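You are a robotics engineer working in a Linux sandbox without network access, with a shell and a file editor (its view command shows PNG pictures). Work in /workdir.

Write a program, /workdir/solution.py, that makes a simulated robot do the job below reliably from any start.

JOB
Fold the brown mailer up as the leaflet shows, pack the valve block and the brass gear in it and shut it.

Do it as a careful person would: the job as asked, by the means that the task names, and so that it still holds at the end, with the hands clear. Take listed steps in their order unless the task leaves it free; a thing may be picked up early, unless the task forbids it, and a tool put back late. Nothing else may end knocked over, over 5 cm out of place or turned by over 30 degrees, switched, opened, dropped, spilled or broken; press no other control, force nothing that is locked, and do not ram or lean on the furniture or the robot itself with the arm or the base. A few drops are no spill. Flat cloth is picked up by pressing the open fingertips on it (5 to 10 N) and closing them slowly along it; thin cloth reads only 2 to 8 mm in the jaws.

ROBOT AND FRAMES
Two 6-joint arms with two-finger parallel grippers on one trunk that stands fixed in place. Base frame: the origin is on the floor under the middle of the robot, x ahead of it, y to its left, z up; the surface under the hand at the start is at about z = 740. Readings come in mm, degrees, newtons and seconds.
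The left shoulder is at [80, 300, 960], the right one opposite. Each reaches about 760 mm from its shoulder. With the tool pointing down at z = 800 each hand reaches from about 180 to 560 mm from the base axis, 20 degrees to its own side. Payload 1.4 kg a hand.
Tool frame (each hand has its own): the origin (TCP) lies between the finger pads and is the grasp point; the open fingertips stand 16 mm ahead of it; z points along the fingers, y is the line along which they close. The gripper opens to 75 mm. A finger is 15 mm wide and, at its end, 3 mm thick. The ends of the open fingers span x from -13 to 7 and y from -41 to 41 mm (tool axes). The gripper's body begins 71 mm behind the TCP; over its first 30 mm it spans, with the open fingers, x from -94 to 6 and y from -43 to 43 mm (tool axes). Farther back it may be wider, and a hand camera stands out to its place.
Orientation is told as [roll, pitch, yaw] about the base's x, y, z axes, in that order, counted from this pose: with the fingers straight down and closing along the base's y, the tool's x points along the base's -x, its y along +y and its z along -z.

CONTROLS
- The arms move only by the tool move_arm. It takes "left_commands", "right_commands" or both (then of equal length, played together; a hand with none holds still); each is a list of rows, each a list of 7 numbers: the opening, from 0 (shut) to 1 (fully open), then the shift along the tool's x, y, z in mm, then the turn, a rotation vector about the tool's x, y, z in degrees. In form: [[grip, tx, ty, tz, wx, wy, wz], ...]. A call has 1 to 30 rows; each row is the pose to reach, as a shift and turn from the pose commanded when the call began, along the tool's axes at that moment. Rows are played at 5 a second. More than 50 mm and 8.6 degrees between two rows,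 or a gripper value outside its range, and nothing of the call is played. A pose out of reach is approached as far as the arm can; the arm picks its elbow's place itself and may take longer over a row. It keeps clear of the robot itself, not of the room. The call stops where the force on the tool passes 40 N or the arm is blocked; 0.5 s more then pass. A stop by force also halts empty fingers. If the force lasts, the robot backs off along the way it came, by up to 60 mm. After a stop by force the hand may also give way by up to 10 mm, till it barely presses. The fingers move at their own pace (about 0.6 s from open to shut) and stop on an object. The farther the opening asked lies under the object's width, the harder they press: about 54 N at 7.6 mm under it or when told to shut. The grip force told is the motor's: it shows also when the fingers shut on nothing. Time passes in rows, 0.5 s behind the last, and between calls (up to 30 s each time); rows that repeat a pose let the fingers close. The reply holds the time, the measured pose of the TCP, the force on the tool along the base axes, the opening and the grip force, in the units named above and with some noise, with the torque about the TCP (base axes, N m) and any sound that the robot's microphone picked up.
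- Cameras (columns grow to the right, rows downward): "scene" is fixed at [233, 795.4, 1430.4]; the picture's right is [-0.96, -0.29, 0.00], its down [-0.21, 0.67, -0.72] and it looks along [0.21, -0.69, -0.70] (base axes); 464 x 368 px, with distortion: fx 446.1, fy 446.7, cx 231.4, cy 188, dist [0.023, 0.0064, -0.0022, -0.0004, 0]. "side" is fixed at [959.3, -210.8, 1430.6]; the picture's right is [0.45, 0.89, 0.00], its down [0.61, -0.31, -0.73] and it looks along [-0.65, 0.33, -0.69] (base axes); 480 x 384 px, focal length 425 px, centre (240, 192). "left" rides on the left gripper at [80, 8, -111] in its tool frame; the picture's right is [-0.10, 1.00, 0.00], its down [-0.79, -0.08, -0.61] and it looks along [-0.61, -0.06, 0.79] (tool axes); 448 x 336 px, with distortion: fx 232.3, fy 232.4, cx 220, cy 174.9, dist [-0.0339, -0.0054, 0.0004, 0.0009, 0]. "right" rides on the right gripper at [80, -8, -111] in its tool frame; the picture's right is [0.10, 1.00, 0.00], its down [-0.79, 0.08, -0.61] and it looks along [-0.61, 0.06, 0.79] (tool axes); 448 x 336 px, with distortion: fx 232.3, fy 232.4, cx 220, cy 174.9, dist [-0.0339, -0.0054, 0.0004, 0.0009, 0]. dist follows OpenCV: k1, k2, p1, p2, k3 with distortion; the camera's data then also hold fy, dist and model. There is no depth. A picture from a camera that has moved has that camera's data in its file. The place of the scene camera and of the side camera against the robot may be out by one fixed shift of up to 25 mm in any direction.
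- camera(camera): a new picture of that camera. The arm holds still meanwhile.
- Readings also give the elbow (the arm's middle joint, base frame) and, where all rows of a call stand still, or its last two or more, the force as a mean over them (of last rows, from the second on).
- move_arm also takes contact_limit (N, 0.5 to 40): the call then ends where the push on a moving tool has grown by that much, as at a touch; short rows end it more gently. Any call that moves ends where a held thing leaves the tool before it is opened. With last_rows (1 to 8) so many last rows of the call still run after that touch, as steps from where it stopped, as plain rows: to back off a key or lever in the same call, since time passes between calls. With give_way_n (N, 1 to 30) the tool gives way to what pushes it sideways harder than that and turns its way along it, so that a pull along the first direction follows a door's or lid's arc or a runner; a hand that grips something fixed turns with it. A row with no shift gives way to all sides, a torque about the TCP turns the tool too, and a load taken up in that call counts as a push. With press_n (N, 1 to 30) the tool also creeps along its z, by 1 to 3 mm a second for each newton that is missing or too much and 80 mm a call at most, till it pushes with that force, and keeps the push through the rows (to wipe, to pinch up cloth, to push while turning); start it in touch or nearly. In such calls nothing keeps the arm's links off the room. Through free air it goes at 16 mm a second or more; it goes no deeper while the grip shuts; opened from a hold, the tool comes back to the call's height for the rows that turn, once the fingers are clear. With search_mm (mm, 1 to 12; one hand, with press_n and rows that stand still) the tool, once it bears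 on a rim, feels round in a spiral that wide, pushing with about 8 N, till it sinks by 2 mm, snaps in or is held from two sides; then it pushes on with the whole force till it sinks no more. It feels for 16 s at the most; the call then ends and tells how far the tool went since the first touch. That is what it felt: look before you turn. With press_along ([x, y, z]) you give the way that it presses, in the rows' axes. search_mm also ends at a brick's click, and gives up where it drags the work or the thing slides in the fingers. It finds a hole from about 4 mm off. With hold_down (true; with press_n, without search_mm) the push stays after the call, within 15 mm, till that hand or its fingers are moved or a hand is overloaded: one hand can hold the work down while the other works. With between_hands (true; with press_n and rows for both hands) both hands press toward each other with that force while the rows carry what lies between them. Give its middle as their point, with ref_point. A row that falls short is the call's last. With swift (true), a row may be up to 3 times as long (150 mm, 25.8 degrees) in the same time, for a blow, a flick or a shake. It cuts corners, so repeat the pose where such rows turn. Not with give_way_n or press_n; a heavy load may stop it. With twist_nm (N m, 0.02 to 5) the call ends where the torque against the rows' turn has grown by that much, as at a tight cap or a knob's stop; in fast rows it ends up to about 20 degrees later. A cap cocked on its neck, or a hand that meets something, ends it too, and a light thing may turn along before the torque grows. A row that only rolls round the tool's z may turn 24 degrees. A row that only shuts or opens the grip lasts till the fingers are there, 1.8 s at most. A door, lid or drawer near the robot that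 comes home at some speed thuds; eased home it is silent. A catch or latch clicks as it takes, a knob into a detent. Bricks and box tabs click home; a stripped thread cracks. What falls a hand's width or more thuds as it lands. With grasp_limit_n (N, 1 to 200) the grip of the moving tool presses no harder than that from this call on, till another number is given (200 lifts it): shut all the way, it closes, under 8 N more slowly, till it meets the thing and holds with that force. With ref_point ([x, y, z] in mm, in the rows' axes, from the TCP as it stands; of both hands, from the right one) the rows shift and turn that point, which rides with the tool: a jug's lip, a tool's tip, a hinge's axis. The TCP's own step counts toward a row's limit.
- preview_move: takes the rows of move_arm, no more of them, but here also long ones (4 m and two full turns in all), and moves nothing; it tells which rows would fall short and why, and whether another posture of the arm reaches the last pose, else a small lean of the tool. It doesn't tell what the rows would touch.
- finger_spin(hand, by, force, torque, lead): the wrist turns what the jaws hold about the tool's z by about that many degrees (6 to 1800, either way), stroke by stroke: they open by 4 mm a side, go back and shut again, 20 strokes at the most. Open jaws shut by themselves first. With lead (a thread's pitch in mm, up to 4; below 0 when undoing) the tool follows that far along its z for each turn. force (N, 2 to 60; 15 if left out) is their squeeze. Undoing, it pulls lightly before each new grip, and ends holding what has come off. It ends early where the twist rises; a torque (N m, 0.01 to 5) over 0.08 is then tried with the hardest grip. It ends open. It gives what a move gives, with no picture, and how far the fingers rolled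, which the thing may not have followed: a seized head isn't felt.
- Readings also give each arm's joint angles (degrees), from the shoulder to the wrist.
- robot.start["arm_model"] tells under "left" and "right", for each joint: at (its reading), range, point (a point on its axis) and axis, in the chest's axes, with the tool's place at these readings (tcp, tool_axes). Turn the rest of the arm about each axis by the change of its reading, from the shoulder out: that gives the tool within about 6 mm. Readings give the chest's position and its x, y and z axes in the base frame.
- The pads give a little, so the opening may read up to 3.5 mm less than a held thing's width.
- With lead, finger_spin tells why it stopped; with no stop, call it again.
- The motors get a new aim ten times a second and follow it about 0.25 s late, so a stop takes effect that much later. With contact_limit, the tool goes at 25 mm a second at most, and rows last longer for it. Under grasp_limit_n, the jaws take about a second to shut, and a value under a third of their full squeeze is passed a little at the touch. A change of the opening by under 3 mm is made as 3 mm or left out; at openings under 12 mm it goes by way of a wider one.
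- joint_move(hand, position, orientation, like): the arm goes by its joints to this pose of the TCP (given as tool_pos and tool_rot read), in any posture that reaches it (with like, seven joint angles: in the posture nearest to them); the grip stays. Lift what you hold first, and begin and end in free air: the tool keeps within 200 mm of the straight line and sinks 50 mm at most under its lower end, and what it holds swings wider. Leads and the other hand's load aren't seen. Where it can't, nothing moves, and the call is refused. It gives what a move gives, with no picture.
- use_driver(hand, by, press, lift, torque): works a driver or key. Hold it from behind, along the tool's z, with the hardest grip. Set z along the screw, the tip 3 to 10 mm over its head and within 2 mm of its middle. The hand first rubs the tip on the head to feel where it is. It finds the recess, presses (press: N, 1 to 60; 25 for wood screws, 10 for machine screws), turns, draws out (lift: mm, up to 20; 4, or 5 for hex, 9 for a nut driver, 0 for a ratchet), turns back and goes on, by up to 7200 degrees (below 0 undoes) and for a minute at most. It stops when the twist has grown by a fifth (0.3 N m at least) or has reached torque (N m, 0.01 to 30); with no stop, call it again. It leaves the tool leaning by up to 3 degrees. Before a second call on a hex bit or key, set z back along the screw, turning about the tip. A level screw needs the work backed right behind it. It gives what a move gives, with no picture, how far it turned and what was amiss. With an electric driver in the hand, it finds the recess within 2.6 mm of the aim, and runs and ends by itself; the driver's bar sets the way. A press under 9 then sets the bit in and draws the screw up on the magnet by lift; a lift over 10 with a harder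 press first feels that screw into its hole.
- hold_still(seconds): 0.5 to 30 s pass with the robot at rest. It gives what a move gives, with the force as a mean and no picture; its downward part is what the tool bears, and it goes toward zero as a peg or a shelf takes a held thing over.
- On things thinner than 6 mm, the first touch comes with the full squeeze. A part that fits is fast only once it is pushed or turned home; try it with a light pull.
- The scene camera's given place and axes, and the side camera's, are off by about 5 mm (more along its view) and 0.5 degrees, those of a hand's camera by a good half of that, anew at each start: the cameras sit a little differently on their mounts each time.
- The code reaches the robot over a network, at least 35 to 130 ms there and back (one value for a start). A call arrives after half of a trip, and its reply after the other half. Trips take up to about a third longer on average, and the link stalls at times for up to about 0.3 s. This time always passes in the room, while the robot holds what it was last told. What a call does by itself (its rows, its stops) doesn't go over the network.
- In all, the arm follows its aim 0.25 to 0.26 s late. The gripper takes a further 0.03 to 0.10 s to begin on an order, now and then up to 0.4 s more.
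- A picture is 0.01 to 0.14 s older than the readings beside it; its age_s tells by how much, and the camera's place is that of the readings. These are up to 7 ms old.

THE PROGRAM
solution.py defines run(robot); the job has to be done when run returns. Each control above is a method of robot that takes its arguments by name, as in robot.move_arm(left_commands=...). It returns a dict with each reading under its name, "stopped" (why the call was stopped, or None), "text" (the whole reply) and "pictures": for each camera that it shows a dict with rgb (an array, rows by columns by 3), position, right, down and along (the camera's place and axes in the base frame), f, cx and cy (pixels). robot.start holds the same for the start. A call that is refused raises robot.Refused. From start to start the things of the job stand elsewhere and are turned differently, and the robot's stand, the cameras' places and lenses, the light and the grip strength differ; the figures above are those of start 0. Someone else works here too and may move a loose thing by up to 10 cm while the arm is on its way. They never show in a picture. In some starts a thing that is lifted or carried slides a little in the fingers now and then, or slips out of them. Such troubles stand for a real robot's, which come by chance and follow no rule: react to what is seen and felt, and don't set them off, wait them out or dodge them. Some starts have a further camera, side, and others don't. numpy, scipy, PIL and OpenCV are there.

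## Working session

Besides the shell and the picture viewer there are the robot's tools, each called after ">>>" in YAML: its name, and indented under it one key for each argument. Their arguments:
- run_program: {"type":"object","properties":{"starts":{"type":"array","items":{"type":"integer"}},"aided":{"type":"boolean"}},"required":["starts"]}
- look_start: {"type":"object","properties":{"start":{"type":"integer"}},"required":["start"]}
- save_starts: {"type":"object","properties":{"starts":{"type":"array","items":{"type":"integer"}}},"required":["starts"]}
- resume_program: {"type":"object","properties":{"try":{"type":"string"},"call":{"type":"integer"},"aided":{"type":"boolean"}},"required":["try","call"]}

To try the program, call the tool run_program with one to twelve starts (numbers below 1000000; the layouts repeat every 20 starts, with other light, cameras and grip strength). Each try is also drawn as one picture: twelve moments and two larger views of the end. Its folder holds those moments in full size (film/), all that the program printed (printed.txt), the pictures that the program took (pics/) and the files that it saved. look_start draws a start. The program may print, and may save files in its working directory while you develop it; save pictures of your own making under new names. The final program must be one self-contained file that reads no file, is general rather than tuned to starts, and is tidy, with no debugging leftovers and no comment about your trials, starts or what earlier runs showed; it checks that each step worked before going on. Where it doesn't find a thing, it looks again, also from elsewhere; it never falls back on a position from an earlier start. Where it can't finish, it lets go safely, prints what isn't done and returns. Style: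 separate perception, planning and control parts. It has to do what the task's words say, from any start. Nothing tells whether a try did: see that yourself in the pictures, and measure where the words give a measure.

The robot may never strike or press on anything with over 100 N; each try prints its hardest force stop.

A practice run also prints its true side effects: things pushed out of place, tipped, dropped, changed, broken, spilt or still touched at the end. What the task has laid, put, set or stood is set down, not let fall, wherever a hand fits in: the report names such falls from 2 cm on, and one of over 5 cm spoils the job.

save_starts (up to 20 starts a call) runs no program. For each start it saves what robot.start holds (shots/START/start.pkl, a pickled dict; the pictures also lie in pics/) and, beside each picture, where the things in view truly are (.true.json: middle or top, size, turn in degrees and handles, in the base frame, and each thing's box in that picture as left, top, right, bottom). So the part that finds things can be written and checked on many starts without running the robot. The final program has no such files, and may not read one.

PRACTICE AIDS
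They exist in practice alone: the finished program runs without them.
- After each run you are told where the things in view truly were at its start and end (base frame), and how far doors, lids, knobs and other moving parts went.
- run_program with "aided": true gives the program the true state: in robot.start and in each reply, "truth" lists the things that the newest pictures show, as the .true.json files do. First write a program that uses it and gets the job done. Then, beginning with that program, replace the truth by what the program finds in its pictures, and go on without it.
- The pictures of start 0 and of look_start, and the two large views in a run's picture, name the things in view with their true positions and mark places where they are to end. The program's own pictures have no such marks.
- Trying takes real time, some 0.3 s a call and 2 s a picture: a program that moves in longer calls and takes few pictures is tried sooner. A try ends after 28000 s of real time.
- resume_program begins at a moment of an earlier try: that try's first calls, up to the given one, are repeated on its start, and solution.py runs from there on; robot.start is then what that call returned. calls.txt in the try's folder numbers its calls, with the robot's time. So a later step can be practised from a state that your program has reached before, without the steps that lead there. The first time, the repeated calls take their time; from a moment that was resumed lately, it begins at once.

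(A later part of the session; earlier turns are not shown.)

```bash
cd /workdir && cat src/e_control.py
```

```text
# ======================================================================
# Control
# ======================================================================

BRISK = dict(step=35, spin=6.5)


class Trouble(Exception):
    """A step did not go as planned."""


class Slip(Trouble):
    """The fingers lost touch with what was between them."""


def row_named(text, last):
    """The row of a call that a reply's text speaks of."""
    row = re.search(r"rows? (\d+)", text)
    return min(int(row[1]), last) if row else last


class Hand:
    """One arm: what it last read and what it was last told."""

    def __init__(self, name, start):
        self.name = name
        self.model = ArmModel(start["arm_model"][name], np.array(start["chest position"]))
        self.calibration, self.card_colour = Calibration(self.model), CARD_COLOUR
        self.read(start)
        self.halt(min(self.width, OPENING))

    def read(self, reply):
        self.reading = pose(reply[f"{self.name}_tool_pos"], from_rpy(*reply[f"{self.name}_tool_rot"]))
        self.joints = np.array(reply[f"{self.name}_joint angles"])[ArmModel.JOINTS]
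        self.width = reply[f"{self.name}_gripper_width"]
        self.squeeze = reply[f"{self.name}_gripper_force"]
        self.force = np.array(reply[f"{self.name}_ft_force"])
        self.torque = np.array(reply[f"{self.name}_ft_torque"])

    @property
    def pose(self):
        """Where the tool truly is."""
        return self.calibration.correction(self.joints) @ self.reading

    @property
    def lag(self):
        """From where the pushing point of the tool is to where it should be."""
        return apply(self.aim.pose, self.aim.point) - apply(self.pose, self.aim.point)

    def halt(self, opening):
        """The command now stands where the tool is."""
        self.command, self.aim, self.adrift = self.reading, Way(self.pose, opening), False
        self.aimed_joints, self.heading = self.joints + self.calibration.offsets(self.joints), np.zeros(6)

    def command_for(self, way):
        """The pose to command next: it makes up for calibration, friction and the force wanted, as far as a row can."""
        goal = inverse(self.calibration.base) @ way.pose
        joints = self.model.solve(goal, self.aimed_joints)[0]
        self.heading = np.clip(self.heading + (joints - self.aimed_joints) / 0.4, -1, 1)
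        lead = (self.model.FRICTION * self.heading - self.calibration.offsets(joints)
                + self.model.deflection(joints, apply(goal, way.point), way.force))
        self.aim, self.aimed_joints = way, joints
        wanted = self.model.chain(joints + lead)[0] @ inverse(self.model.chain(joints)[0]) @ goal
        change = motion_vector(inverse(self.command) @ wanted)
        return between(self.command, wanted, 1 / max(1, np.linalg.norm(change[:3]) / 49, np.linalg.norm(change[3:]) / 8.3))


class Body:
    """Moves the hands through true poses and takes pictures."""

    def __init__(self, robot):
        self.robot = robot
        self.hands = {name: Hand(name, robot.start) for name in HANDS}
        self.clicked, self.table = False, None

    def __getitem__(self, name):
        return self.hands[name]

    def _take_in(self, reply):
        for hand in self.hands.values():
            hand.read(reply)
        self.clicked |= "click" in str(reply.get("heard"))

    def _rows(self, paths, step, spin):
        """Paths of equal length, cut in step into way points of one row each."""
        rows = [{name: self[name].aim for name in paths}]
        for ways in zip(*paths.values()):
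            last, count = rows[-1], 1
            for name, way in zip(paths, ways):
                change = motion_vector(inverse(last[name].pose) @ way.pose)
                count = max(count, np.linalg.norm(change[:3]) / step, np.linalg.norm(change[3:]) / spin,
                            np.linalg.norm(way.force - last[name].force) / 4)
            count = int(np.ceil(count))
            rows += [{name: last[name].toward(way, k / count) for name, way in zip(paths, ways)}
                     for k in range(1, count + 1)]
        return rows[1:]

    def _play(self, rows, **options):
        """One call of the robot."""
        commands = {name: [self[name].command] for name in rows[0]}
        for name, told in commands.items():
            hand, options[f"{name}_commands"] = self[name], []
            for row in rows:
                hand.command = hand.command_for(row[name])
                told.append(hand.command)
                grip = float(np.clip(row[name].opening / OPENING, 0, 1))
                options[f"{name}_commands"].append([grip] + motion_vector(inverse(told[0]) @ hand.command).tolist())
        try:
            reply = self.robot.move_arm(**options)
        except self.robot.Refused as refusal:
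            self._ended_at(commands, 0)
            raise Trouble(f"a move was refused ({refusal})") from None
        self._take_in(reply)
        if reply["stopped"]:
            for name in commands:
                self[name].halt(self[name].aim.opening)
                self[name].adrift = True
            raise (Slip if "left the tool" in reply["stopped"] else Trouble)(reply["stopped"])
        for key, text in reply.items():
            if "out of reach" in key:
                self._ended_at(commands, row_named(text, len(rows)))
                raise Trouble(f"{key}: {text}")

    def _ended_at(self, commands, row):
        """The robot keeps the command of that row, or one near it."""
        for name, told in commands.items():
            self[name].halt(self[name].aim.opening)
            self[name].command, self[name].adrift = told[row], row > 0

    def anchor(self, name):
        """In free air: makes the robot's command the one that is reckoned with here."""
        hand = self[name]
        try:
            self._take_in(self.robot.joint_move(hand=name, position=hand.command[:3, 3].tolist(),
                                                orientation=to_rpy(hand.command[:3, :3]).tolist()))
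        except self.robot.Refused:
            hand.command = hand.command @ inverse(hand.aim.pose) @ hand.pose
        hand.adrift = False

    def follow(self, paths, step=10.0, spin=5.0, carrying=False, **options):
        """Plays a path for each hand named; step and spin limit the mm and degrees of a row."""
        rows = self._rows(paths, step, spin)
        for name in paths:
            if max(intrusion(row[name], self.table) for row in rows) > max(intrusion(self[name].aim, self.table), 0) + 1:
                raise Trouble("there is no room for the hand")
        while rows:
            played = 30
            try:
                self._play(rows[:played], **options)
            except Slip as slip:
                if carrying:
                    raise
                played = row_named(str(slip), min(len(rows), played) - 1)
                rows[played:] = self._rows({name: [row[name] for row in rows[played:]] for name in paths}, step, spin)
            rows = rows[played:]

    def move(self, name, *path, **options):
        self.follow({name: path}, **options)

    def look(self, name):
        """A picture from one hand's camera."""
        own = self[name]
        view = View(self.robot.camera(camera=name)["pictures"][name], name, own.joints)
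        view.pose = own.calibration.camera(view.joints, view.reported)
        view.balance(own.card_colour)
        for hand in self.hands.values():
            parts = [apply(hand.pose, part) for part in hand_parts(hand.width)]
            view.hide(parts[:-1] if hand is own else parts + hand.model.links(hand.joints), 6)
        return view


class Worker:
    """The motions of the job. They are planned in the frame of self.mailer, which is what was last seen."""

    def __init__(self, body):
        self.body, self.mailer = body, None
        self.holds = {}  # hand -> (what it holds by, the way point that it keeps)

    # ---- moving and holding

    @property
    def idle(self):
        return [hand for hand in HANDS if hand not in self.holds]

    def move(self, hand, *path, **options):
        """Plays a path planned in the mailer's frame; a hand that holds the mailer pushes against it."""
        paths = {hand: placed(hand, self.mailer.frame, path)}
        if OTHER[hand] in self.holds:
            hold = self.holds[OTHER[hand]][1]
            pushes = [way.force * (1, 1, 0) for way in paths[hand]]
            paths[OTHER[hand]] = [hold.pushing(hold.force - min(0.85 * np.linalg.norm(push), 8) * unit(push)) for push in pushes]
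        self.body.follow(paths, **options)

    def travel(self, hand, *path):
        self.move(hand, *path, **BRISK)

    def here(self, hand):
        """The way point that a hand aims at, in the mailer's frame."""
        return unplaced(hand, self.mailer.frame, self.body[hand].aim).pushing((0, 0, 0))

    def post(self, hands, *ways):
        self.body.follow({hand: placed(hand, STATION, ways) for hand in hands}, **BRISK)

    def rest(self, *hands):
        away = [hand for hand in hands if not np.allclose(self.body[hand].aim.pose, placed(hand, STATION, [REST])[0].pose)]
        if away:
            self.post(away, REST)
        for hand in hands:
            if self.body[hand].adrift:
                self.body.anchor(hand)

    def keep(self, hand, by):
        self.holds[hand] = by, self.body[hand].aim

    def holding(self, hand, by):
        return hand in self.holds and self.holds[hand][0] is by

    def hold(self, hand, hold):
        """One hand presses on the card; the other is left free, at rest."""
        if not self.holding(hand, hold):
            self.free_hands()
            self.travel(hand, hold.entry, withdrawn(hold.way, 90), withdrawn(hold.way, 12))
            self.move(hand, hold.way, hold.way.pushing(-hold.force * Z))
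            self.keep(hand, hold)

    def let_go(self, hand):
        by, way = self.holds.pop(hand)[0], self.here(hand)
        if isinstance(by, Hold):
            self.move(hand, way, way.shifted(8 * Z))
            self.travel(hand, withdrawn(way.shifted(8 * Z), 90))
        else:
            self.move(hand, way, way, *[way._replace(opening=36)] * 3)
            self.travel(hand, self.here(hand).shifted((-10, 0, 35)), self.here(hand).shifted((-30, 0, 80)))

    def free_hands(self):
        for hand in list(self.holds):
            self.let_go(hand)
        self.rest(*HANDS)

    def insist(self, hand, way):
        """Pushes harder for as long as the fingers stay short of a way point."""
        for gain in (1.4, 1.8, 2.3):
            if self.body[hand].lag @ unit(self.body[hand].aim.force) > 1:
                self.move(hand, *[way.pushing(gain * way.force)] * 2)

    def edge_away(self, hand, *shifts):
        """Makes the first of these shifts that the arm can make."""
        for shift in shifts:
            try:
                return self.body.move(hand, *[self.body[hand].aim.shifted(shift)] * 2, step=20)
            except Trouble:
                continue

    def back_off(self):
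        """After a trouble: both hands stop pushing, then each opens, draws back along its fingers and rises."""
        with suppress(Trouble):
            self.body.follow({hand: slack([self.body[hand].aim] * 3) for hand in HANDS})
        for hand in sorted(HANDS, key=lambda name: name in self.holds):
            self.holds.pop(hand, None)
            arm, aside = self.body[hand], SIDE[hand] * Y
            if arm.pose[2, 3] < TABLE + 195 or abs(arm.pose[1, 3]) < 150:
                arm.aim = Way(arm.aim.pose, min(max(arm.width + 12, 30), OPENING) if arm.width > 1.5 else 0.0)
                back = 10 * Z - 70 * arm.pose[:3, 2]
                self.edge_away(hand, 0 * Z)
                self.edge_away(hand, back, back * (0, 1, 1), 20 * X + 50 * aside + 50 * Z, 50 * aside)
                rise = max(TABLE + 150 - arm.pose[2, 3], 0) * Z
                self.edge_away(hand, rise, rise + 60 * aside)
            self.rest(hand)

    # ---- sliding the mailer

    def slide_blank(self, goal):
        """The tabs give the better purchase, but may lie near the items. The notches rise with the back wall."""
        purchases = [BETWEEN_TABS] + ([NOTCH] if self.mailer.angles["back"] < 5 else [])
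        for purchase in purchases[::1 if abs(self.mailer.frame[1, 3]) < 80 else -1]:
            paths = {hand: sliding(hand, self.body[hand].model, self.body.table, purchase, self.mailer.frame, goal) for hand in HANDS}
            if None not in paths.values():
                break
        else:
            raise Trouble("the hands can't reach the mailer")
        for part, pace in ((slice(2), BRISK), (slice(2, -1), dict(step=7)), (slice(-1, None), BRISK)):
            self.body.follow({hand: path[part] for hand, path in paths.items()}, **pace)

    def slide_box(self, hand, goal):
        """One hand takes the front wall and slides the box to a frame."""
        self.hold_front_wall(hand, 0)
        self.body.move(hand, *[placed(hand, between(self.mailer.frame, goal, share), [on_front_wall(0)])[0] for share in (0.5, 1, 1)])
        self.mailer = Mailer(goal, self.mailer.angles)
        self.let_go(hand)

    # ---- front and back walls, ears

    def lift_edge(self, hand, flap, angle):
        """Catches the edge of a flap that lies flat, and lifts it till it stays raised."""
        self.travel(hand, flap.way(flap.length + 6, 55, across=15), flap.way(flap.length + 6, 20))
        self.move(hand, *flap.catching(), step=4)
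        self.move(hand, *lift_path(flap, angle), step=7)
        self.move(hand, *release_path(flap, angle))
        self.travel(hand, self.here(hand).shifted(8 * flap.outward + (0, 20, 40)))

    def lift_by_ear(self, hand):
        path = ear_lift_path(hand, self.body[hand].model, self.body.table, self.mailer.frame)
        if path is None:
            raise Trouble("the hand can't reach the back wall's ear")
        self.travel(hand, *path[:2])
        self.move(hand, path[2], *[path[3]] * 5, grasp_limit_n=200)
        self.move(hand, *path[4:], path[-1], *slack(path[:6:-1]))
        self.move(hand, *[self.here(hand)._replace(opening=62)] * 3)
        self.travel(hand, withdrawn(self.here(hand), 70))

    def push_lid(self, hand, to):
        path = sweep(at_back_wall, max(self.mailer.angles["back"] - 12, 9), to)
        entry = slack(path)[0]
        self.travel(hand, entry.shifted((-30, 130, 40)), entry.shifted((-6, 100, 0)))
        self.move(hand, entry, *path[1:], path[-1])
        self.move(hand, *slack(sweep(at_back_wall, to, sprung_back(to) - 8)))
        self.travel(hand, self.here(hand).shifted((0, 100, 0)), self.here(hand).shifted((-30, 130, 20)))

    def push_front_wall(self, hand):
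        """Folds the front wall nearly onto the floor, so that it springs back to upright."""
        start = self.mailer.angles["front"]
        entry = slack([at_front_wall(start)])[0]
        self.travel(hand, entry.shifted((-10, 0, 90)), entry.shifted((-10, 0, 15)))
        self.move(hand, entry.shifted(-10 * X), entry, *sweep(at_front_wall, start, 132))
        for angle in range(137, 162, 4):
            self.move(hand, at_front_wall(angle - 2), at_front_wall(angle))
            if np.linalg.norm(self.body[hand].force) > (22 if angle > 155 else 30):
                break
        self.move(hand, *slack(sweep(at_front_wall, angle, 80)))
        self.travel(hand, self.here(hand).shifted((0, 10, 70)))

    def nudge_front_wall(self, hand):
        path = sweep(nudging_front_wall, min(self.mailer.angles["front"] - 15, 55), 96)
        self.travel(hand, withdrawn(path[0], 70).shifted(30 * Z), withdrawn(path[0], 10).shifted(15 * Z))
        self.move(hand, *path, path[-1])
        self.move(hand, *slack(path[::-3]), withdrawn(slack(path)[1], 60))

    def fold_ear(self, hand, wall, to=170):
        def way_at(angle):
            return at_ear(wall, stands - np.interp(angle, (110, 160), (0, 10 if wall == "front" else 4)), angle)

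        stands, start = self.mailer.angles[wall], self.mailer.angles[f"{hand} {wall} ear"]
        entry = slack([way_at(start)])[0]
        behind = -(18 if wall == "front" else 12) * ear_pose(wall, stands, start)[:3, 2]
        self.travel(hand, withdrawn(entry, 90).shifted(behind + 30 * Z), withdrawn(entry, 35).shifted(behind))
        self.move(hand, entry.shifted(behind), entry, *sweep(way_at, start, to), way_at(to))
        self.move(hand, *slack(sweep(way_at, to, 80)))
        self.travel(hand, withdrawn(self.here(hand), 90))

    # ---- side walls

    def hold_back_wall(self, hand):
        """Takes the back wall by its ear and turns it nearly upright."""
        start = self.mailer.angles["back"]
        self.travel(hand, on_back_ear(start, 40, 80), on_back_ear(start, 40, 40))
        self.move(hand, on_back_ear(start, 40))
        self.move(hand, *[on_back_ear(start)] * 5, grasp_limit_n=200)
        self.turn_back_wall(hand, 76)

    def turn_back_wall(self, hand, to):
        self.move(hand, *sweep(lambda angle: on_back_ear(angle).pushing(-np.interp(angle, (40, 70), (4, 12)) * Z),
                               self.mailer.angles["back"], to))
        self.keep(hand, on_back_ear)
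        self.mailer = self.mailer.folded({"back": to})

    def raise_side(self, hand):
        """Brings the side up to 105 degrees, from under it or, where it is bent further, from beside it."""
        start = sum(self.mailer.angles[f"{hand} {part}"] for part in SIDE_PARTS)
        if start < 50:
            entry = slack([at_side(8)])[0]
            self.travel(hand, withdrawn(entry, 60).shifted(40 * Z), withdrawn(entry, 35))
            self.move(hand, entry, *sweep(at_side, 8, 105))
        else:
            entry = slack([at_side(45)])[0]
            self.travel(hand, entry.shifted((0, 50, 70)), entry.shifted((0, 30, -35)))
            self.move(hand, entry.shifted((0, -30, -25)), at_side(90).shifted(-45 * Z), at_side(105).shifted(-30 * Z))

    def roll_side(self, hand):
        for start, end in ((105, 165), (165, 180), (180, 195), (195, 255)):
            self.move(hand, *sweep(at_side, start, end))

    def seat_side(self, hand):
        """Pinches the double wall and presses it down till its tabs click."""
        for _ in range(4):
            self.move(hand, at_foot_of_side(34, 7), *[at_foot_of_side(0, 7)] * 4, *[at_foot_of_side(0)] * 3, grasp_limit_n=200, spin=2)
            if self.body[hand].width < 10.5:
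                break
        if self.body[hand].width < 5.5:
            raise Trouble("the inner wall is not between the fingers")
        self.move(hand, *[at_foot_of_side(20)] * 3, on_rim(20, 5))
        self.move(hand, *[on_rim(0, 5)] * 6, grasp_limit_n=7)
        for force in (8, 14, 18, 22):
            self.move(hand, *[on_rim(0, 0, force)] * 2)
            if self.body.clicked or np.linalg.norm(self.body[hand].force) > 30:
                break
        self.move(hand, *[on_rim(20, 0, min(force + 6, 18))] * 3)
        self.move(hand, on_rim(24), on_rim(24, 6))

    def hold_side(self, hand):
        """One hand takes the finished double wall; the other is left free, at rest."""
        if not self.holding(hand, on_rim):
            self.free_hands()
            self.travel(hand, on_rim(24, 70), on_rim(24, 6))
            self.move(hand, on_rim(24, 3), on_rim(24, 0, 6), *[on_rim(0, 0, 14)] * 5, grasp_limit_n=25)
            self.keep(hand, on_rim)

    # ---- items

    def take(self, item, grasp):
        """Closes on an item and lifts it a little; tells how much higher than planned the fingers hold it."""
        hand = grasp.hand
        self.body.move(hand, *[grasp.way(0)] * 6, grasp_limit_n=200)
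        higher = -self.body[hand].lag[2]
        self.carry(item, hand)
        self.carry(item, hand, grasp.way(0, 22))
        return higher

    def carry(self, item, hand, *path, step=20):
        if path:
            self.body.move(hand, *path, step=step, carrying=True)
        if abs(self.body[hand].width - item.width + 1.5) > 5:
            raise Slip(f"the {item.name} is not in the fingers")

    def set_down(self, item, hand, way):
        self.carry(item, hand, way.shifted(8 * Z), way, way.pushing(-2 * Z), step=10)
        free = way._replace(opening=item.width + 12)
        self.body.move(hand, *[free] * 4, free.shifted(25 * Z))
        self.body.move(hand, withdrawn(free.shifted(65 * Z), 20), withdrawn(free.shifted(65 * Z), 70), **BRISK)

    def put_aside(self, item, grasp, parking):
        higher = self.take(item, grasp)
        self.carry(item, grasp.hand, parking.way(0, 22))
        self.set_down(item, grasp.hand, parking.way(0, higher))

    def put_in(self, item, grasp):
        hand, frame = grasp.hand, self.mailer.frame
        down = grasp._replace(frame=frame @ pose((*item.spot, CARD))).way(0, self.take(item, grasp))
        u, out = frame[:3, 0], SIDE[hand] * frame[:3, 1]
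        beside = down.shifted(-10 * u + (205 - SIDE[hand] * item.spot[1]) * out)
        self.carry(item, hand, beside.shifted(25 * Z))
        self.carry(item, hand, beside.shifted(88 * Z), down.shifted(-6 * u + 86 * Z), step=32)
        self.carry(item, hand, down.shifted(-3 * u + 40 * Z), step=10)
        self.set_down(item, hand, down)

    # ---- wings, tuck and lid

    def hold_front_wall(self, hand, force=15):
        entry = on_front_wall(36)
        self.travel(hand, entry.shifted((-10, 30, 85)), entry.shifted((0, 0, 45)))
        self.move(hand, entry, *[on_front_wall(0)] * 5, on_front_wall(0).pushing(-force * Z), grasp_limit_n=200)
        self.keep(hand, on_front_wall)
        if self.body[hand].width < 1:
            raise Trouble("the fingers missed the front wall")

    def fold_wing(self, hand):
        start = self.mailer.angles[f"{hand} wing"]
        entry = slack([at_wing(start)])[0]
        behind = -10 * lid_panel("left wing", wing=start)[:3, 2]
        self.travel(hand, entry.shifted(behind + (-25, 105, 50)), entry.shifted(behind + (0, 55, 15)))
        self.move(hand, entry.shifted(behind), entry, *sweep(at_wing, start, 90))
        self.move(hand, *sweep(at_wing, 90, 170), *[at_wing(170)] * 2, grasp_limit_n=25)
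        self.move(hand, *slack(sweep(at_wing, 170, 75, 16)))
        self.travel(hand, self.here(hand).shifted((0, 70, 25)))

    def bend_tuck(self, hand):
        start = max(self.mailer.angles["tuck"], 0)
        entry = on_tuck(start, 44).shifted(20 * X)
        self.travel(hand, withdrawn(entry, 55).shifted((-30, 30, 0)), withdrawn(entry, 45))
        self.move(hand, entry, *[on_tuck(start)] * 5, grasp_limit_n=200)
        self.move(hand, *sweep(lambda angle: on_tuck(angle).pushing((min(angle / 6, 2), 0, -8)), start, 72))
        over = sweep(lambda angle: on_tuck(angle, 22).pushing((2, 0, -5.5)), 72, 100)
        self.move(hand, *over)
        self.insist(hand, over[-1])
        self.move(hand, *sweep(lambda angle: on_tuck(angle, 22), 100, 72), on_tuck(55, 34))
        self.travel(hand, withdrawn(self.here(hand), 50))

    def crease_lid(self, hand):
        entry = over_tuck(-40)
        self.travel(hand, entry.shifted((-40, 30, 35)), entry.shifted(15 * Z))
        self.move(hand, *sweep(over_tuck, -40, JAW_DEPTH))
        self.move(hand, *sweep(carrying_lid, 0, 52, 5))
        self.move(hand, *sweep(lambda angle: carrying_lid(angle, 40, 1), 52, 34), *[carrying_lid(34, 68, 0)] * 3)
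        self.travel(hand, withdrawn(self.here(hand), 80))

    def shut_lid(self, hand):
        """Steers the tuck in behind the front wall, then presses the lid down."""
        lid, tuck = self.mailer.angles["lid"], self.mailer.angles["tuck"]
        entry = astride_lid(lid, tuck)
        self.travel(hand, entry.shifted((-20, 60, 70)), entry.shifted(45 * Z), entry.shifted(20 * Z))
        self.move(hand, entry, *[astride_lid(*stage) for stage in ((35, 88, 2), (44, 96, 3)) if stage[0] > lid])
        self.move(hand, astride_lid(max(lid, 47), 112, 3), astride_lid(max(lid, 50), 128, 4))
        for angle in (60, 68):
            self.move(hand, astride_lid(max(lid, angle - 4), 128, 5), astride_lid(max(lid, angle), 126, 6))
        self.move(hand, astride_lid(70, 100, 7), on_lid(72, 5, 65, 7), on_lid(76, -8, OPENING, 7), on_lid(80, -8, OPENING, 7))
        self.press_lid(hand)

    def press_lid(self, hand):
        for force in (8, 14):
            self.move(hand, *[on_lid(90, -8, OPENING, force)] * 3)
        self.move(hand, self.here(hand), self.here(hand).shifted(30 * Z), step=4)
        self.travel(hand, withdrawn(self.here(hand), 110))
```

```bash
cd /workdir && sed -n '/def seat_side/,/def hold_side/p' dev/src_091/e_control.py; grep -n "def on_rim" -A12 src/d_planning.py; grep -n "def at_foot_of_side" -A8 src/d_planning.py;  grep -n "def on_rim" -A8 dev/src_091/d_planning.py; sed -n '/def lock_side/,/def fold_wing_in/p' dev/src_091/f_job.py
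```

```text
    def seat_side(self, hand):
        """Pinches the double wall and presses it home; tells whether its tabs clicked."""
        heard = len(self.body.heard)
        for _ in range(4):
            self.move(hand, at_foot_of_side(34, 7), *[at_foot_of_side(0, 7)] * 4, *[at_foot_of_side(0)] * 3, grasp_limit_n=200, spin=2)
            if self.body[hand].width < 10.5:
                break
        self.move(hand, *[at_foot_of_side(20)] * 3, on_rim(20, 5))
        self.move(hand, *[on_rim(0, 5)] * 6, grasp_limit_n=7)
        for force in (8, 14, 18, 22):
            self.move(hand, *[on_rim(0, 0, force)] * 2)
            if np.linalg.norm(self.body[hand].force) > 30:
                break
        self.move(hand, *[on_rim(20, 0, force - 2)] * 3)
        self.move(hand, on_rim(24), on_rim(24, 6))
        return any("click" in sound for sound in self.body.heard[heard:])

    def hold_side(self, hand):
385:def on_rim(opening, height=0.0, force=0.0):
386-    """The fingers straddle the double wall, and the palm lies over its top."""
387-    rot = finger_attitude(0, 43, 0)
388-    return Way(pose(np.array([-30, 94.5, 68 + height]) - rot @ PALM, rot), opening, -force * Z, PALM)
389-
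390-
391-def at_foot_of_side(opening, lean=0.0):
392-    """The fingertips straddle the double wall just over the floor."""
393-    return fingertip_at((0, 100.5 - max(opening, 12) / 2 + 3 * (opening > 0), 9.5), finger_attitude(0, 28, lean), opening, 0)
394-
395-
396-def lid_panel(name, lid=0.0, tuck=0.0, wing=0.0):
397-    return Mailer(np.eye(4), {"back": 90, "lid": lid, "tuck": tuck, "left wing": wing}).panel_poses()[name]
391:def at_foot_of_side(opening, lean=0.0):
392-    """The fingertips straddle the double wall just over the floor."""
393-    return fingertip_at((0, 100.5 - max(opening, 12) / 2 + 3 * (opening > 0), 9.5), finger_attitude(0, 28, lean), opening, 0)
394-
395-
396-def lid_panel(name, lid=0.0, tuck=0.0, wing=0.0):
397-    return Mailer(np.eye(4), {"back": 90, "lid": lid, "tuck": tuck, "left wing": wing}).panel_poses()[name]
398-
399-
351:def on_rim(opening, height=0.0, force=0.0):
352-    """The fingers straddle the double wall, and the palm lies over its top."""
353-    rot = finger_attitude(0, 43, 0)
354-    return Way(pose(np.array([-30, 94.5, 68 + height]) - rot @ PALM, rot), opening, -force * Z, PALM)
355-
356-
357-def at_foot_of_side(opening, lean=0.0):
358-    """The fingertips straddle the double wall just over the floor."""
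359-    return fingertip_at((0, 100.5 - max(opening, 12) / 2 + 3 * (opening > 0), 9.5), finger_attitude(0, 28, lean), opening, 0)
    def lock_side(self, hand):
        """The left side is rolled while the right hand holds the back wall up; the left side then serves to hold the box."""
        parts = [f"{hand} {part}" for part in SIDE_PARTS]

        def hold_box():
            if not self.holding("left", on_rim):
                self.free_hands()
                self.travel("left", on_rim(24, 70), on_rim(24, 6))
                self.hold_side("left")

        def act():
            self.centre()
            if hand == "right":
                hold_box()
            if self.mailer.height(f"{hand} inner") < 22:
                if hand == "left":
                    self.hold("right", HOLD_ASIDE)
                self.expect(dict(zip(parts, (10, 10))))
                return self.lift_edge(hand, SIDE_WALL, 48)
            self.expect({**dict.fromkeys(parts, 90), "back": 90})
            if hand == "left":
                self.free_hands()
                self.hold_back_wall("right")
            self.raise_side(hand)
            if hand == "left":
                self.turn_back_wall("right", 90)
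            self.roll_side(hand)
            for _ in range(3):
                if self.seat_side(hand):
                    break
            self.travel(hand, on_rim(24, 70))
            self.free_hands()

        def done():
            outer, rim, inner = (self.angles[part] for part in parts)
            return outer > 80 and rim + inner > 150

        self.attempt(f"locking the {hand} side", done, act, 5)

    def fold_wing_in(self, hand):
```

```bash
cd /workdir && for s in 100_start0 100_start12 100_start4 091_start0 091_start9; do echo $s; grep "seat_side" runs/$s/trace.txt | sed 's/ [lr][fb]e=[-0-9?]*//g' | cut -c1-190; done
```

```text
100_start0
336 seat_side:1587 l at=-0,94,9 err=4.2,-3.3,5.0 ff=0,0,0 P=4,-0,-8 F=12 w=9 | r at=19,-95,35 err=-1.2,-2.1,-3.2 ff=0,0,-12 P=4,-0,-17 F=18 w=2 >> x=378 lr=75 li=105
337 seat_side:1592 l at=-30,94,73 err=-3.2,0.9,-0.7 ff=0,0,0 P=-3,2,2 F=4 w=20 | r at=19,-95,35 err=-1.1,-2.2,-3.2 ff=0,0,-12 P=5,2,-16 F=16 w=2 >> x=379 yaw=2 lr=80 li=100
338 seat_side:1593 l at=-30,94,73 err=-0.5,-1.5,1.1 ff=0,0,0 P=-3,3,4 F=2 w=9 | r at=19,-95,35 err=-1.2,-1.9,-3.2 ff=0,0,-12 P=2,2,-12 F=13 w=3 >>
339 seat_side:1595 l at=-30,94,68 err=0.3,-0.1,1.5 ff=0,0,-8 P=6,0,-21 F=22 w=9 | r at=19,-95,35 err=-1.0,-1.8,-3.5 ff=0,0,-12 P=1,-0,-10 F=12 w=3 >> y=-0
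340 seat_side:1598 l at=-30,94,68 err=-5.1,4.1,-7.1 ff=0,0,-14 P=1,0,-12 F=14 w=20 | r at=19,-95,35 err=-1.1,-1.9,-3.4 ff=0,0,-12 P=1,-1,-11 F=12 w=3 >> lr=86 li=94
341 seat_side:1599 l at=-30,94,74 err=0.6,0.9,0.4 ff=0,0,0 P=1,1,4 F=3 w=24 | r at=19,-95,35 err=-1.1,-1.8,-3.5 ff=0,0,-12 P=3,1,-13 F=15 w=3
376 seat_side:1587 r at=-0,-94,9 err=4.8,1.0,3.7 ff=0,0,0 P=4,2,-11 F=11 w=8 | l at=-28,92,68 err=-5.5,4.8,-7.2 ff=0,0,-14 P=-2,1,-3 F=10 w=9 >> rr=73 ri=107
377 seat_side:1592 r at=-30,-94,73 err=0.2,-0.5,-0.6 ff=0,0,0 P=-2,-2,3 F=4 w=20 | l at=-28,92,68 err=-5.6,4.8,-7.2 ff=0,0,-14 P=1,0,-10 F=12 w=9 >> rr=77 ri=102
378 seat_side:1593 r at=-30,-94,73 err=1.5,-0.2,0.7 ff=0,0,0 P=-2,-2,0 F=2 w=9 | l at=-28,92,68 err=-5.6,4.8,-7.2 ff=0,0,-14 P=0,-0,-11 F=13 w=9
379 seat_side:1595 r at=-30,-94,68 err=0.4,-0.5,0.9 ff=0,0,-8 P=11,1,-28 F=26 w=9 | l at=-28,92,68 err=-5.8,5.0,-7.4 ff=0,0,-14 P=-2,1,-5 F=10 w=9 >> rr=80
380 seat_side:1598 r at=-30,-94,68 err=-3.7,-2.0,-6.5 ff=0,0,-14 P=2,-1,-15 F=15 w=20 | l at=-28,92,68 err=-6.0,5.0,-7.4 ff=0,0,-14 P=-2,1,-5 F=9 w=9 >> rr=84 ri=96
381 seat_side:1599 r at=-30,-94,74 err=-0.0,-0.3,0.2 ff=0,0,0 P=-0,-0,4 F=3 w=23 | l at=-28,92,68 err=-6.0,5.0,-7.4 ff=0,0,-14 P=-1,1,-12 F=13 w=9
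100_start12
339 seat_side:1587 l at=0,94,10 err=2.2,1.0,1.5 ff=0,0,0 P=2,-2,-4 F=6 w=8 | r at=20,-95,34 err=-3.4,-1.6,-5.1 ff=0,0,-12 P=2,-1,-13 F=9 w=2 >> y=7 lr=73 li=107
340 seat_side:1592 l at=-30,95,73 err=-3.9,1.7,-2.5 ff=0,0,0 P=-2,2,3 F=5 w=20 | r at=20,-95,34 err=-3.4,-1.7,-5.0 ff=0,0,-12 P=1,-2,-11 F=10 w=2 >> lr=77 li=102
341 seat_side:1593 l at=-30,95,73 err=0.1,1.1,-0.6 ff=0,0,0 P=0,1,2 F=1 w=9 | r at=20,-95,34 err=-3.6,-2.1,-5.6 ff=0,0,-12 P=1,-1,-11 F=10 w=3
342 seat_side:1595 l at=-30,95,68 err=0.2,1.0,-0.7 ff=0,0,-8 P=6,-1,-26 F=25 w=9 | r at=20,-95,34 err=-3.7,-2.4,-5.8 ff=0,0,-12 P=0,-1,-9 F=8 w=3 >> 
343 seat_side:1595 l at=-30,95,68 err=0.2,2.1,-2.1 ff=0,0,-14 P=6,0,-28 F=27 w=9 | r at=20,-95,34 err=-3.7,-2.4,-5.8 ff=0,0,-12 P=-1,-1,-10 F=9 w=3 >> lr=80
344 seat_side:1598 l at=-30,95,68 err=-4.3,5.5,-9.3 ff=0,0,-18 P=2,0,-17 F=18 w=20 | r at=20,-95,34 err=-4.2,-2.4,-6.0 ff=0,0,-12 P=-1,-1,-8 F=8 w=3 >> lr=92 li=89
345 seat_side:1599 l at=-30,95,74 err=-1.4,0.1,-1.3 ff=0,0,0 P=-0,0,3 F=2 w=23 | r at=20,-95,34 err=-4.4,-2.6,-6.3 ff=0,0,-12 P=-0,-1,-9 F=9 w=3
408 seat_side:1587 r at=-0,-94,10 err=4.3,-0.4,2.8 ff=0,0,0 P=2,2,-4 F=5 w=8 | l at=-29,91,68 err=-4.0,4.0,-9.0 ff=0,0,-14 P=1,-1,-10 F=15 w=9 >> x=380 y=4 ro=90 rr=73 ri=108
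409 seat_side:1592 r at=-30,-94,73 err=-4.0,-2.2,-0.1 ff=0,0,0 P=-2,-3,2 F=4 w=20 | l at=-29,91,68 err=-4.0,4.1,-9.0 ff=0,0,-14 P=2,-0,-14 F=16 w=9 >> rr=78 ri=102
410 seat_side:1593 r at=-30,-94,73 err=-1.3,-0.7,1.3 ff=0,0,0 P=-2,-2,0 F=2 w=9 | l at=-29,91,68 err=-4.0,4.1,-9.0 ff=0,0,-14 P=1,-2,-15 F=17 w=9 >> 
411 seat_side:1595 r at=-30,-94,68 err=-1.0,-1.1,1.7 ff=0,0,-8 P=6,0,-22 F=22 w=9 | l at=-29,91,68 err=-4.0,4.0,-9.2 ff=0,0,-14 P=0,1,-8 F=16 w=9 >> 
412 seat_side:1598 r at=-30,-94,68 err=-7.1,-4.3,-7.8 ff=0,0,-14 P=2,-0,-15 F=15 w=20 | l at=-29,91,68 err=-4.1,3.9,-9.1 ff=0,0,-14 P=0,1,-12 F=15 w=9 >> rr=91 ri=89
413 seat_side:1599 r at=-30,-94,74 err=-2.5,-0.6,-0.7 ff=0,0,0 P=-1,-1,5 F=3 w=23 | l at=-29,91,68 err=-4.1,3.9,-9.1 ff=0,0,-14 P=1,-0,-16 F=17 w=9 >> 
100_start4
340 seat_side:1587 l at=-0,95,9 err=4.1,1.9,1.0 ff=0,0,0 P=2,-2,-4 F=6 w=8 | r at=20,-95,35 err=-2.4,-1.3,-3.5 ff=0,0,-12 P=2,0,-14 F=11 w=2 >> x=382 lr=73 li=107
341 seat_side:1592 l at=-30,95,73 err=-0.9,1.1,-0.9 ff=0,0,0 P=-2,3,1 F=4 w=20 | r at=20,-95,35 err=-2.4,-1.3,-3.5 ff=0,0,-12 P=2,-0,-14 F=12 w=2 >> lr=76 li=103
342 seat_side:1593 l at=-30,95,73 err=0.9,2.3,-0.2 ff=0,0,0 P=1,-1,1 F=2 w=9 | r at=20,-95,35 err=-2.6,-1.4,-4.0 ff=0,0,-12 P=1,0,-12 F=12 w=3 >> lr=79
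343 seat_side:1595 l at=-30,95,68 err=1.0,3.0,-0.5 ff=0,0,-8 P=6,-2,-18 F=20 w=9 | r at=20,-95,35 err=-2.4,-1.2,-4.1 ff=0,0,-12 P=-0,1,-11 F=11 w=3 >> 
344 seat_side:1598 l at=-30,95,68 err=-5.2,5.2,-8.3 ff=0,0,-14 P=2,-2,-14 F=13 w=20 | r at=20,-95,35 err=-2.4,-1.2,-4.2 ff=0,0,-12 P=-2,-0,-10 F=10 w=3 >> lr=87 li=92
345 seat_side:1599 l at=-30,95,74 err=0.2,2.3,-1.6 ff=0,0,0 P=-1,2,5 F=4 w=23 | r at=20,-95,35 err=-2.4,-1.2,-4.2 ff=0,0,-12 P=2,1,-12 F=12 w=3
380 seat_side:1587 r at=-0,-95,9 err=2.2,-0.4,1.9 ff=0,0,0 P=2,3,-3 F=5 w=8 | l at=-31,95,68 err=-4.4,3.5,-8.6 ff=0,0,-14 P=0,1,-8 F=13 w=9 >> y=0 ro=90 rr=73 ri=108
381 seat_side:1592 r at=-30,-95,73 err=-4.0,-1.3,-1.9 ff=0,0,0 P=-3,-1,2 F=4 w=20 | l at=-31,95,68 err=-4.4,3.5,-8.6 ff=0,0,-14 P=-0,1,-10 F=14 w=9 >> rr=77 ri=102
382 seat_side:1593 r at=-30,-95,73 err=-1.3,-0.8,0.2 ff=0,0,0 P=0,-0,2 F=2 w=9 | l at=-31,95,68 err=-4.3,3.6,-8.6 ff=0,0,-14 P=-1,2,-8 F=14 w=9
383 seat_side:1595 r at=-30,-95,68 err=-1.5,-1.4,-0.1 ff=0,0,-8 P=7,1,-22 F=22 w=9 | l at=-31,95,68 err=-4.5,3.6,-8.9 ff=0,0,-14 P=-2,1,-7 F=12 w=9 >> 
384 seat_side:1598 r at=-30,-95,68 err=-6.1,-3.8,-7.1 ff=0,0,-14 P=2,-0,-11 F=12 w=20 | l at=-31,95,68 err=-4.6,3.4,-8.7 ff=0,0,-14 P=-1,1,-8 F=12 w=9 >> rr=81 ri=98
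385 seat_side:1599 r at=-30,-95,74 err=-0.1,-0.3,1.0 ff=0,0,0 P=-2,-2,2 F=3 w=24 | l at=-31,95,68 err=-4.6,3.6,-8.7 ff=0,0,-14 P=1,1,-12 F=14 w=9
091_start0
347 seat_side:1544 l at=0,94,9 err=3.1,-2.4,2.6 ff=0,0,0 P=2,-1,-6 F=9 w=9 | r at=19,-95,35 err=-1.2,-2.0,-3.4 ff=0,0,-12 P=4,1,-18 F=20 w=2 >> B=89 lr=73 li=107
348 seat_side:1547 l at=-30,94,73 err=-4.0,0.9,-2.8 ff=0,0,0 P=-3,2,2 F=4 w=20 | r at=19,-95,35 err=-1.1,-2.0,-3.3 ff=0,0,-12 P=3,1,-18 F=20 w=2 >> x=382 lr=77 li=103
349 seat_side:1548 l at=-30,94,73 err=-0.9,-1.7,-0.6 ff=0,0,0 P=-3,1,2 F=2 w=9 | r at=19,-95,35 err=-1.1,-1.6,-3.6 ff=0,0,-12 P=1,-0,-17 F=18 w=3 >> 
350 seat_side:1550 l at=-30,94,68 err=-0.3,-0.7,0.4 ff=0,0,-8 P=6,-1,-19 F=22 w=9 | r at=19,-95,35 err=-1.0,-1.3,-3.9 ff=0,0,-12 P=1,0,-15 F=16 w=3 >> lr=80
351 seat_side:1550 l at=-30,94,68 err=-0.9,0.1,-2.5 ff=0,0,-14 P=9,-0,-26 F=30 w=9 | r at=19,-95,35 err=-0.5,-1.6,-3.8 ff=0,0,-12 P=2,1,-13 F=14 w=3 >> 
352 seat_side:1550 l at=-30,94,68 err=-2.3,1.5,-4.2 ff=0,0,-18 P=5,2,-27 F=29 w=9 | r at=19,-95,35 err=-0.6,-1.7,-3.8 ff=0,0,-12 P=2,1,-13 F=15 w=3 >> 
353 seat_side:1550 l at=-30,94,68 err=-2.6,2.1,-6.1 ff=0,0,-22 P=8,2,-32 F=35 w=9 | r at=19,-95,35 err=-0.5,-1.6,-3.9 ff=0,0,-12 P=0,0,-12 F=13 w=3 >> 
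354 seat_side:1553 l at=-30,94,68 err=-5.8,4.0,-9.6 ff=0,0,-20 P=3,2,-22 F=25 w=20 | r at=19,-95,35 err=-0.8,-1.7,-3.9 ff=0,0,-12 P=1,1,-14 F=15 w=3 >> lr=91 li=88
355 seat_side:1554 l at=-30,94,74 err=0.5,0.3,-0.9 ff=0,0,0 P=-2,1,6 F=3 w=24 | r at=19,-95,35 err=-1.0,-1.8,-3.9 ff=0,0,-12 P=2,1,-15 F=17 w=3 >> 
390 seat_side:1544 r at=-0,-94,9 err=1.9,2.0,1.3 ff=0,0,0 P=4,3,-10 F=10 w=8 | l at=-30,94,68 err=-6.0,4.2,-8.2 ff=0,0,-14 P=-1,-0,-10 F=13 w=9 >> x=386 rr=73 ri=107
391 seat_side:1547 r at=-30,-94,73 err=-5.4,-0.8,-3.7 ff=0,0,0 P=-3,-2,2 F=4 w=20 | l at=-30,94,68 err=-6.0,4.2,-8.2 ff=0,0,-14 P=1,-0,-12 F=14 w=9 >> rr=77 ri=102
392 seat_side:1548 r at=-30,-94,73 err=-1.9,0.4,-1.8 ff=0,0,0 P=-1,-1,1 F=1 w=9 | l at=-30,94,68 err=-6.0,4.2,-8.1 ff=0,0,-14 P=-0,0,-9 F=13 w=9
393 seat_side:1550 r at=-30,-94,68 err=-2.5,0.5,-1.0 ff=0,0,-8 P=11,3,-27 F=28 w=9 | l at=-30,94,68 err=-5.9,4.1,-8.3 ff=0,0,-14 P=-0,1,-5 F=11 w=9 >> rr=80
394 seat_side:1550 r at=-30,-94,68 err=-2.8,0.7,-4.0 ff=0,0,-14 P=10,1,-31 F=28 w=9 | l at=-30,94,68 err=-5.9,4.1,-8.3 ff=0,0,-14 P=-2,0,-9 F=12 w=9 >> y=3
395 seat_side:1550 r at=-30,-94,68 err=-4.2,-0.6,-6.7 ff=0,0,-18 P=8,-0,-32 F=28 w=9 | l at=-30,94,68 err=-5.9,4.1,-8.3 ff=0,0,-14 P=-0,0,-9 F=13 w=9 >> 
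396 seat_side:1550 r at=-30,-94,68 err=-4.9,-1.0,-8.3 ff=0,0,-22 P=7,-1,-31 F=27 w=9 | l at=-30,94,68 err=-5.9,4.1,-8.3 ff=0,0,-14 P=-1,-1,-10 F=13 w=9 >> ri=99
397 seat_side:1553 r at=-30,-94,68 err=-5.9,-0.0,-9.2 ff=0,0,-20 P=4,0,-23 F=23 w=20 | l at=-30,94,68 err=-6.0,4.2,-8.2 ff=0,0,-14 P=-0,0,-9 F=12 w=9 >> rr=90 ri=89
398 seat_side:1554 r at=-30,-94,74 err=-0.5,-0.3,-2.4 ff=0,0,0 P=-2,-3,3 F=3 w=23 | l at=-30,94,68 err=-6.0,4.2,-8.2 ff=0,0,-14 P=1,-0,-13 F=15 w=9 >> 
091_start9
404 seat_side:1544 l at=0,95,9 err=5.5,-6.8,3.9 ff=0,0,0 P=7,-4,-20 F=13 w=8 | r at=20,-95,35 err=-0.2,-9.2,-3.7 ff=0,0,-12 P=-4,1,-5 F=9 w=2 >> lr=73 li=108
405 seat_side:1547 l at=-30,95,73 err=-4.1,-1.0,-1.9 ff=0,0,0 P=-1,3,2 F=4 w=20 | r at=20,-95,35 err=-0.5,-8.7,-3.6 ff=0,0,-12 P=-2,1,-7 F=10 w=2 >> x=385 yaw=-5 lr=80 li=100
406 seat_side:1548 l at=-30,95,73 err=-2.0,-2.3,-0.7 ff=0,0,0 P=1,0,-7 F=4 w=10 | r at=20,-95,35 err=-1.3,-7.2,-4.5 ff=0,0,-12 P=-3,0,-7 F=9 w=3 >> y=-6
407 seat_side:1550 l at=-30,95,68 err=-2.6,-1.2,-1.5 ff=0,0,-8 P=11,-3,-32 F=24 w=9 | r at=20,-95,35 err=-1.1,-7.1,-4.6 ff=0,0,-12 P=-5,-1,-6 F=9 w=3 >> 
408 seat_side:1550 l at=-30,95,68 err=-2.4,-1.2,-4.0 ff=0,0,-14 P=13,-4,-35 F=25 w=9 | r at=20,-95,35 err=-1.1,-7.1,-4.6 ff=0,0,-12 P=-4,0,-7 F=9 w=3 >> 
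409 seat_side:1550 l at=-30,95,68 err=-3.2,-0.9,-5.2 ff=0,0,-18 P=8,-2,-33 F=23 w=9 | r at=20,-95,35 err=-1.1,-7.1,-4.6 ff=0,0,-12 P=-2,-0,-8 F=9 w=3 >> 
410 seat_side:1550 l at=-30,95,68 err=-4.1,0.3,-6.7 ff=0,0,-22 P=10,-0,-35 F=25 w=9 | r at=20,-95,35 err=-1.1,-7.0,-4.6 ff=0,0,-12 P=-4,1,-6 F=9 w=3 >> 
411 seat_side:1553 l at=-30,95,68 err=-5.2,3.4,-9.6 ff=0,0,-20 P=1,2,-15 F=15 w=20 | r at=20,-95,35 err=-1.5,-6.9,-4.9 ff=0,0,-12 P=-4,0,-6 F=8 w=3
412 seat_side:1554 l at=-30,95,74 err=-0.1,0.2,-1.8 ff=0,0,0 P=0,2,3 F=3 w=24 | r at=20,-95,35 err=-1.6,-6.8,-4.9 ff=0,0,-12 P=-2,1,-9 F=10 w=3
462 seat_side:1544 r at=0,-94,9 err=1.8,1.0,1.6 ff=0,0,0 P=2,2,-3 F=4 w=8 | l at=-28,94,68 err=-4.6,2.8,-7.2 ff=0,0,-14 P=-0,1,-10 F=16 w=9 >> rr=73 ri=107
463 seat_side:1547 r at=-30,-94,73 err=-4.2,-2.3,-2.2 ff=0,0,0 P=-2,-2,3 F=3 w=20 | l at=-28,94,68 err=-4.6,2.7,-7.2 ff=0,0,-14 P=0,-0,-12 F=16 w=9 >> rr=79 ri=100
464 seat_side:1548 r at=-30,-94,73 err=-1.4,-1.2,-0.4 ff=0,0,0 P=-3,-3,-2 F=4 w=9 | l at=-28,94,68 err=-4.6,2.5,-7.2 ff=0,0,-14 P=2,1,-12 F=15 w=9 >> y=1
465 seat_side:1550 r at=-30,-94,68 err=-1.3,-1.0,0.0 ff=0,0,-8 P=12,3,-29 F=29 w=9 | l at=-28,94,68 err=-4.5,2.2,-7.6 ff=0,0,-14 P=-1,1,-8 F=14 w=9 >> 
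466 seat_side:1550 r at=-30,-94,68 err=-1.8,-1.5,-2.1 ff=0,0,-14 P=10,-1,-30 F=28 w=9 | l at=-28,94,68 err=-4.5,2.2,-7.6 ff=0,0,-14 P=-1,1,-9 F=14 w=9 >> 
467 seat_side:1550 r at=-30,-94,68 err=-3.2,-1.8,-3.8 ff=0,0,-18 P=7,1,-31 F=27 w=9 | l at=-28,94,68 err=-4.5,2.2,-7.6 ff=0,0,-14 P=2,1,-10 F=15 w=9 >> 
468 seat_side:1550 r at=-30,-94,68 err=-4.3,-2.4,-6.2 ff=0,0,-22 P=5,-0,-31 F=26 w=9 | l at=-28,94,68 err=-4.5,2.1,-7.6 ff=0,0,-14 P=-0,1,-13 F=16 w=9 >> 
469 seat_side:1553 r at=-30,-94,68 err=-6.8,-4.3,-9.1 ff=0,0,-20 P=2,-2,-17 F=18 w=20 | l at=-28,94,68 err=-4.6,2.4,-7.6 ff=0,0,-14 P=-0,1,-9 F=15 w=9 >> rr=91 ri=88
470 seat_side:1554 r at=-30,-94,74 err=-1.9,-0.9,-0.6 ff=0,0,0 P=-1,-1,4 F=3 w=23 | l at=-28,94,68 err=-4.6,2.5,-7.6 ff=0,0,-14 P=2,1,-14 F=17 w=9 >> 
```

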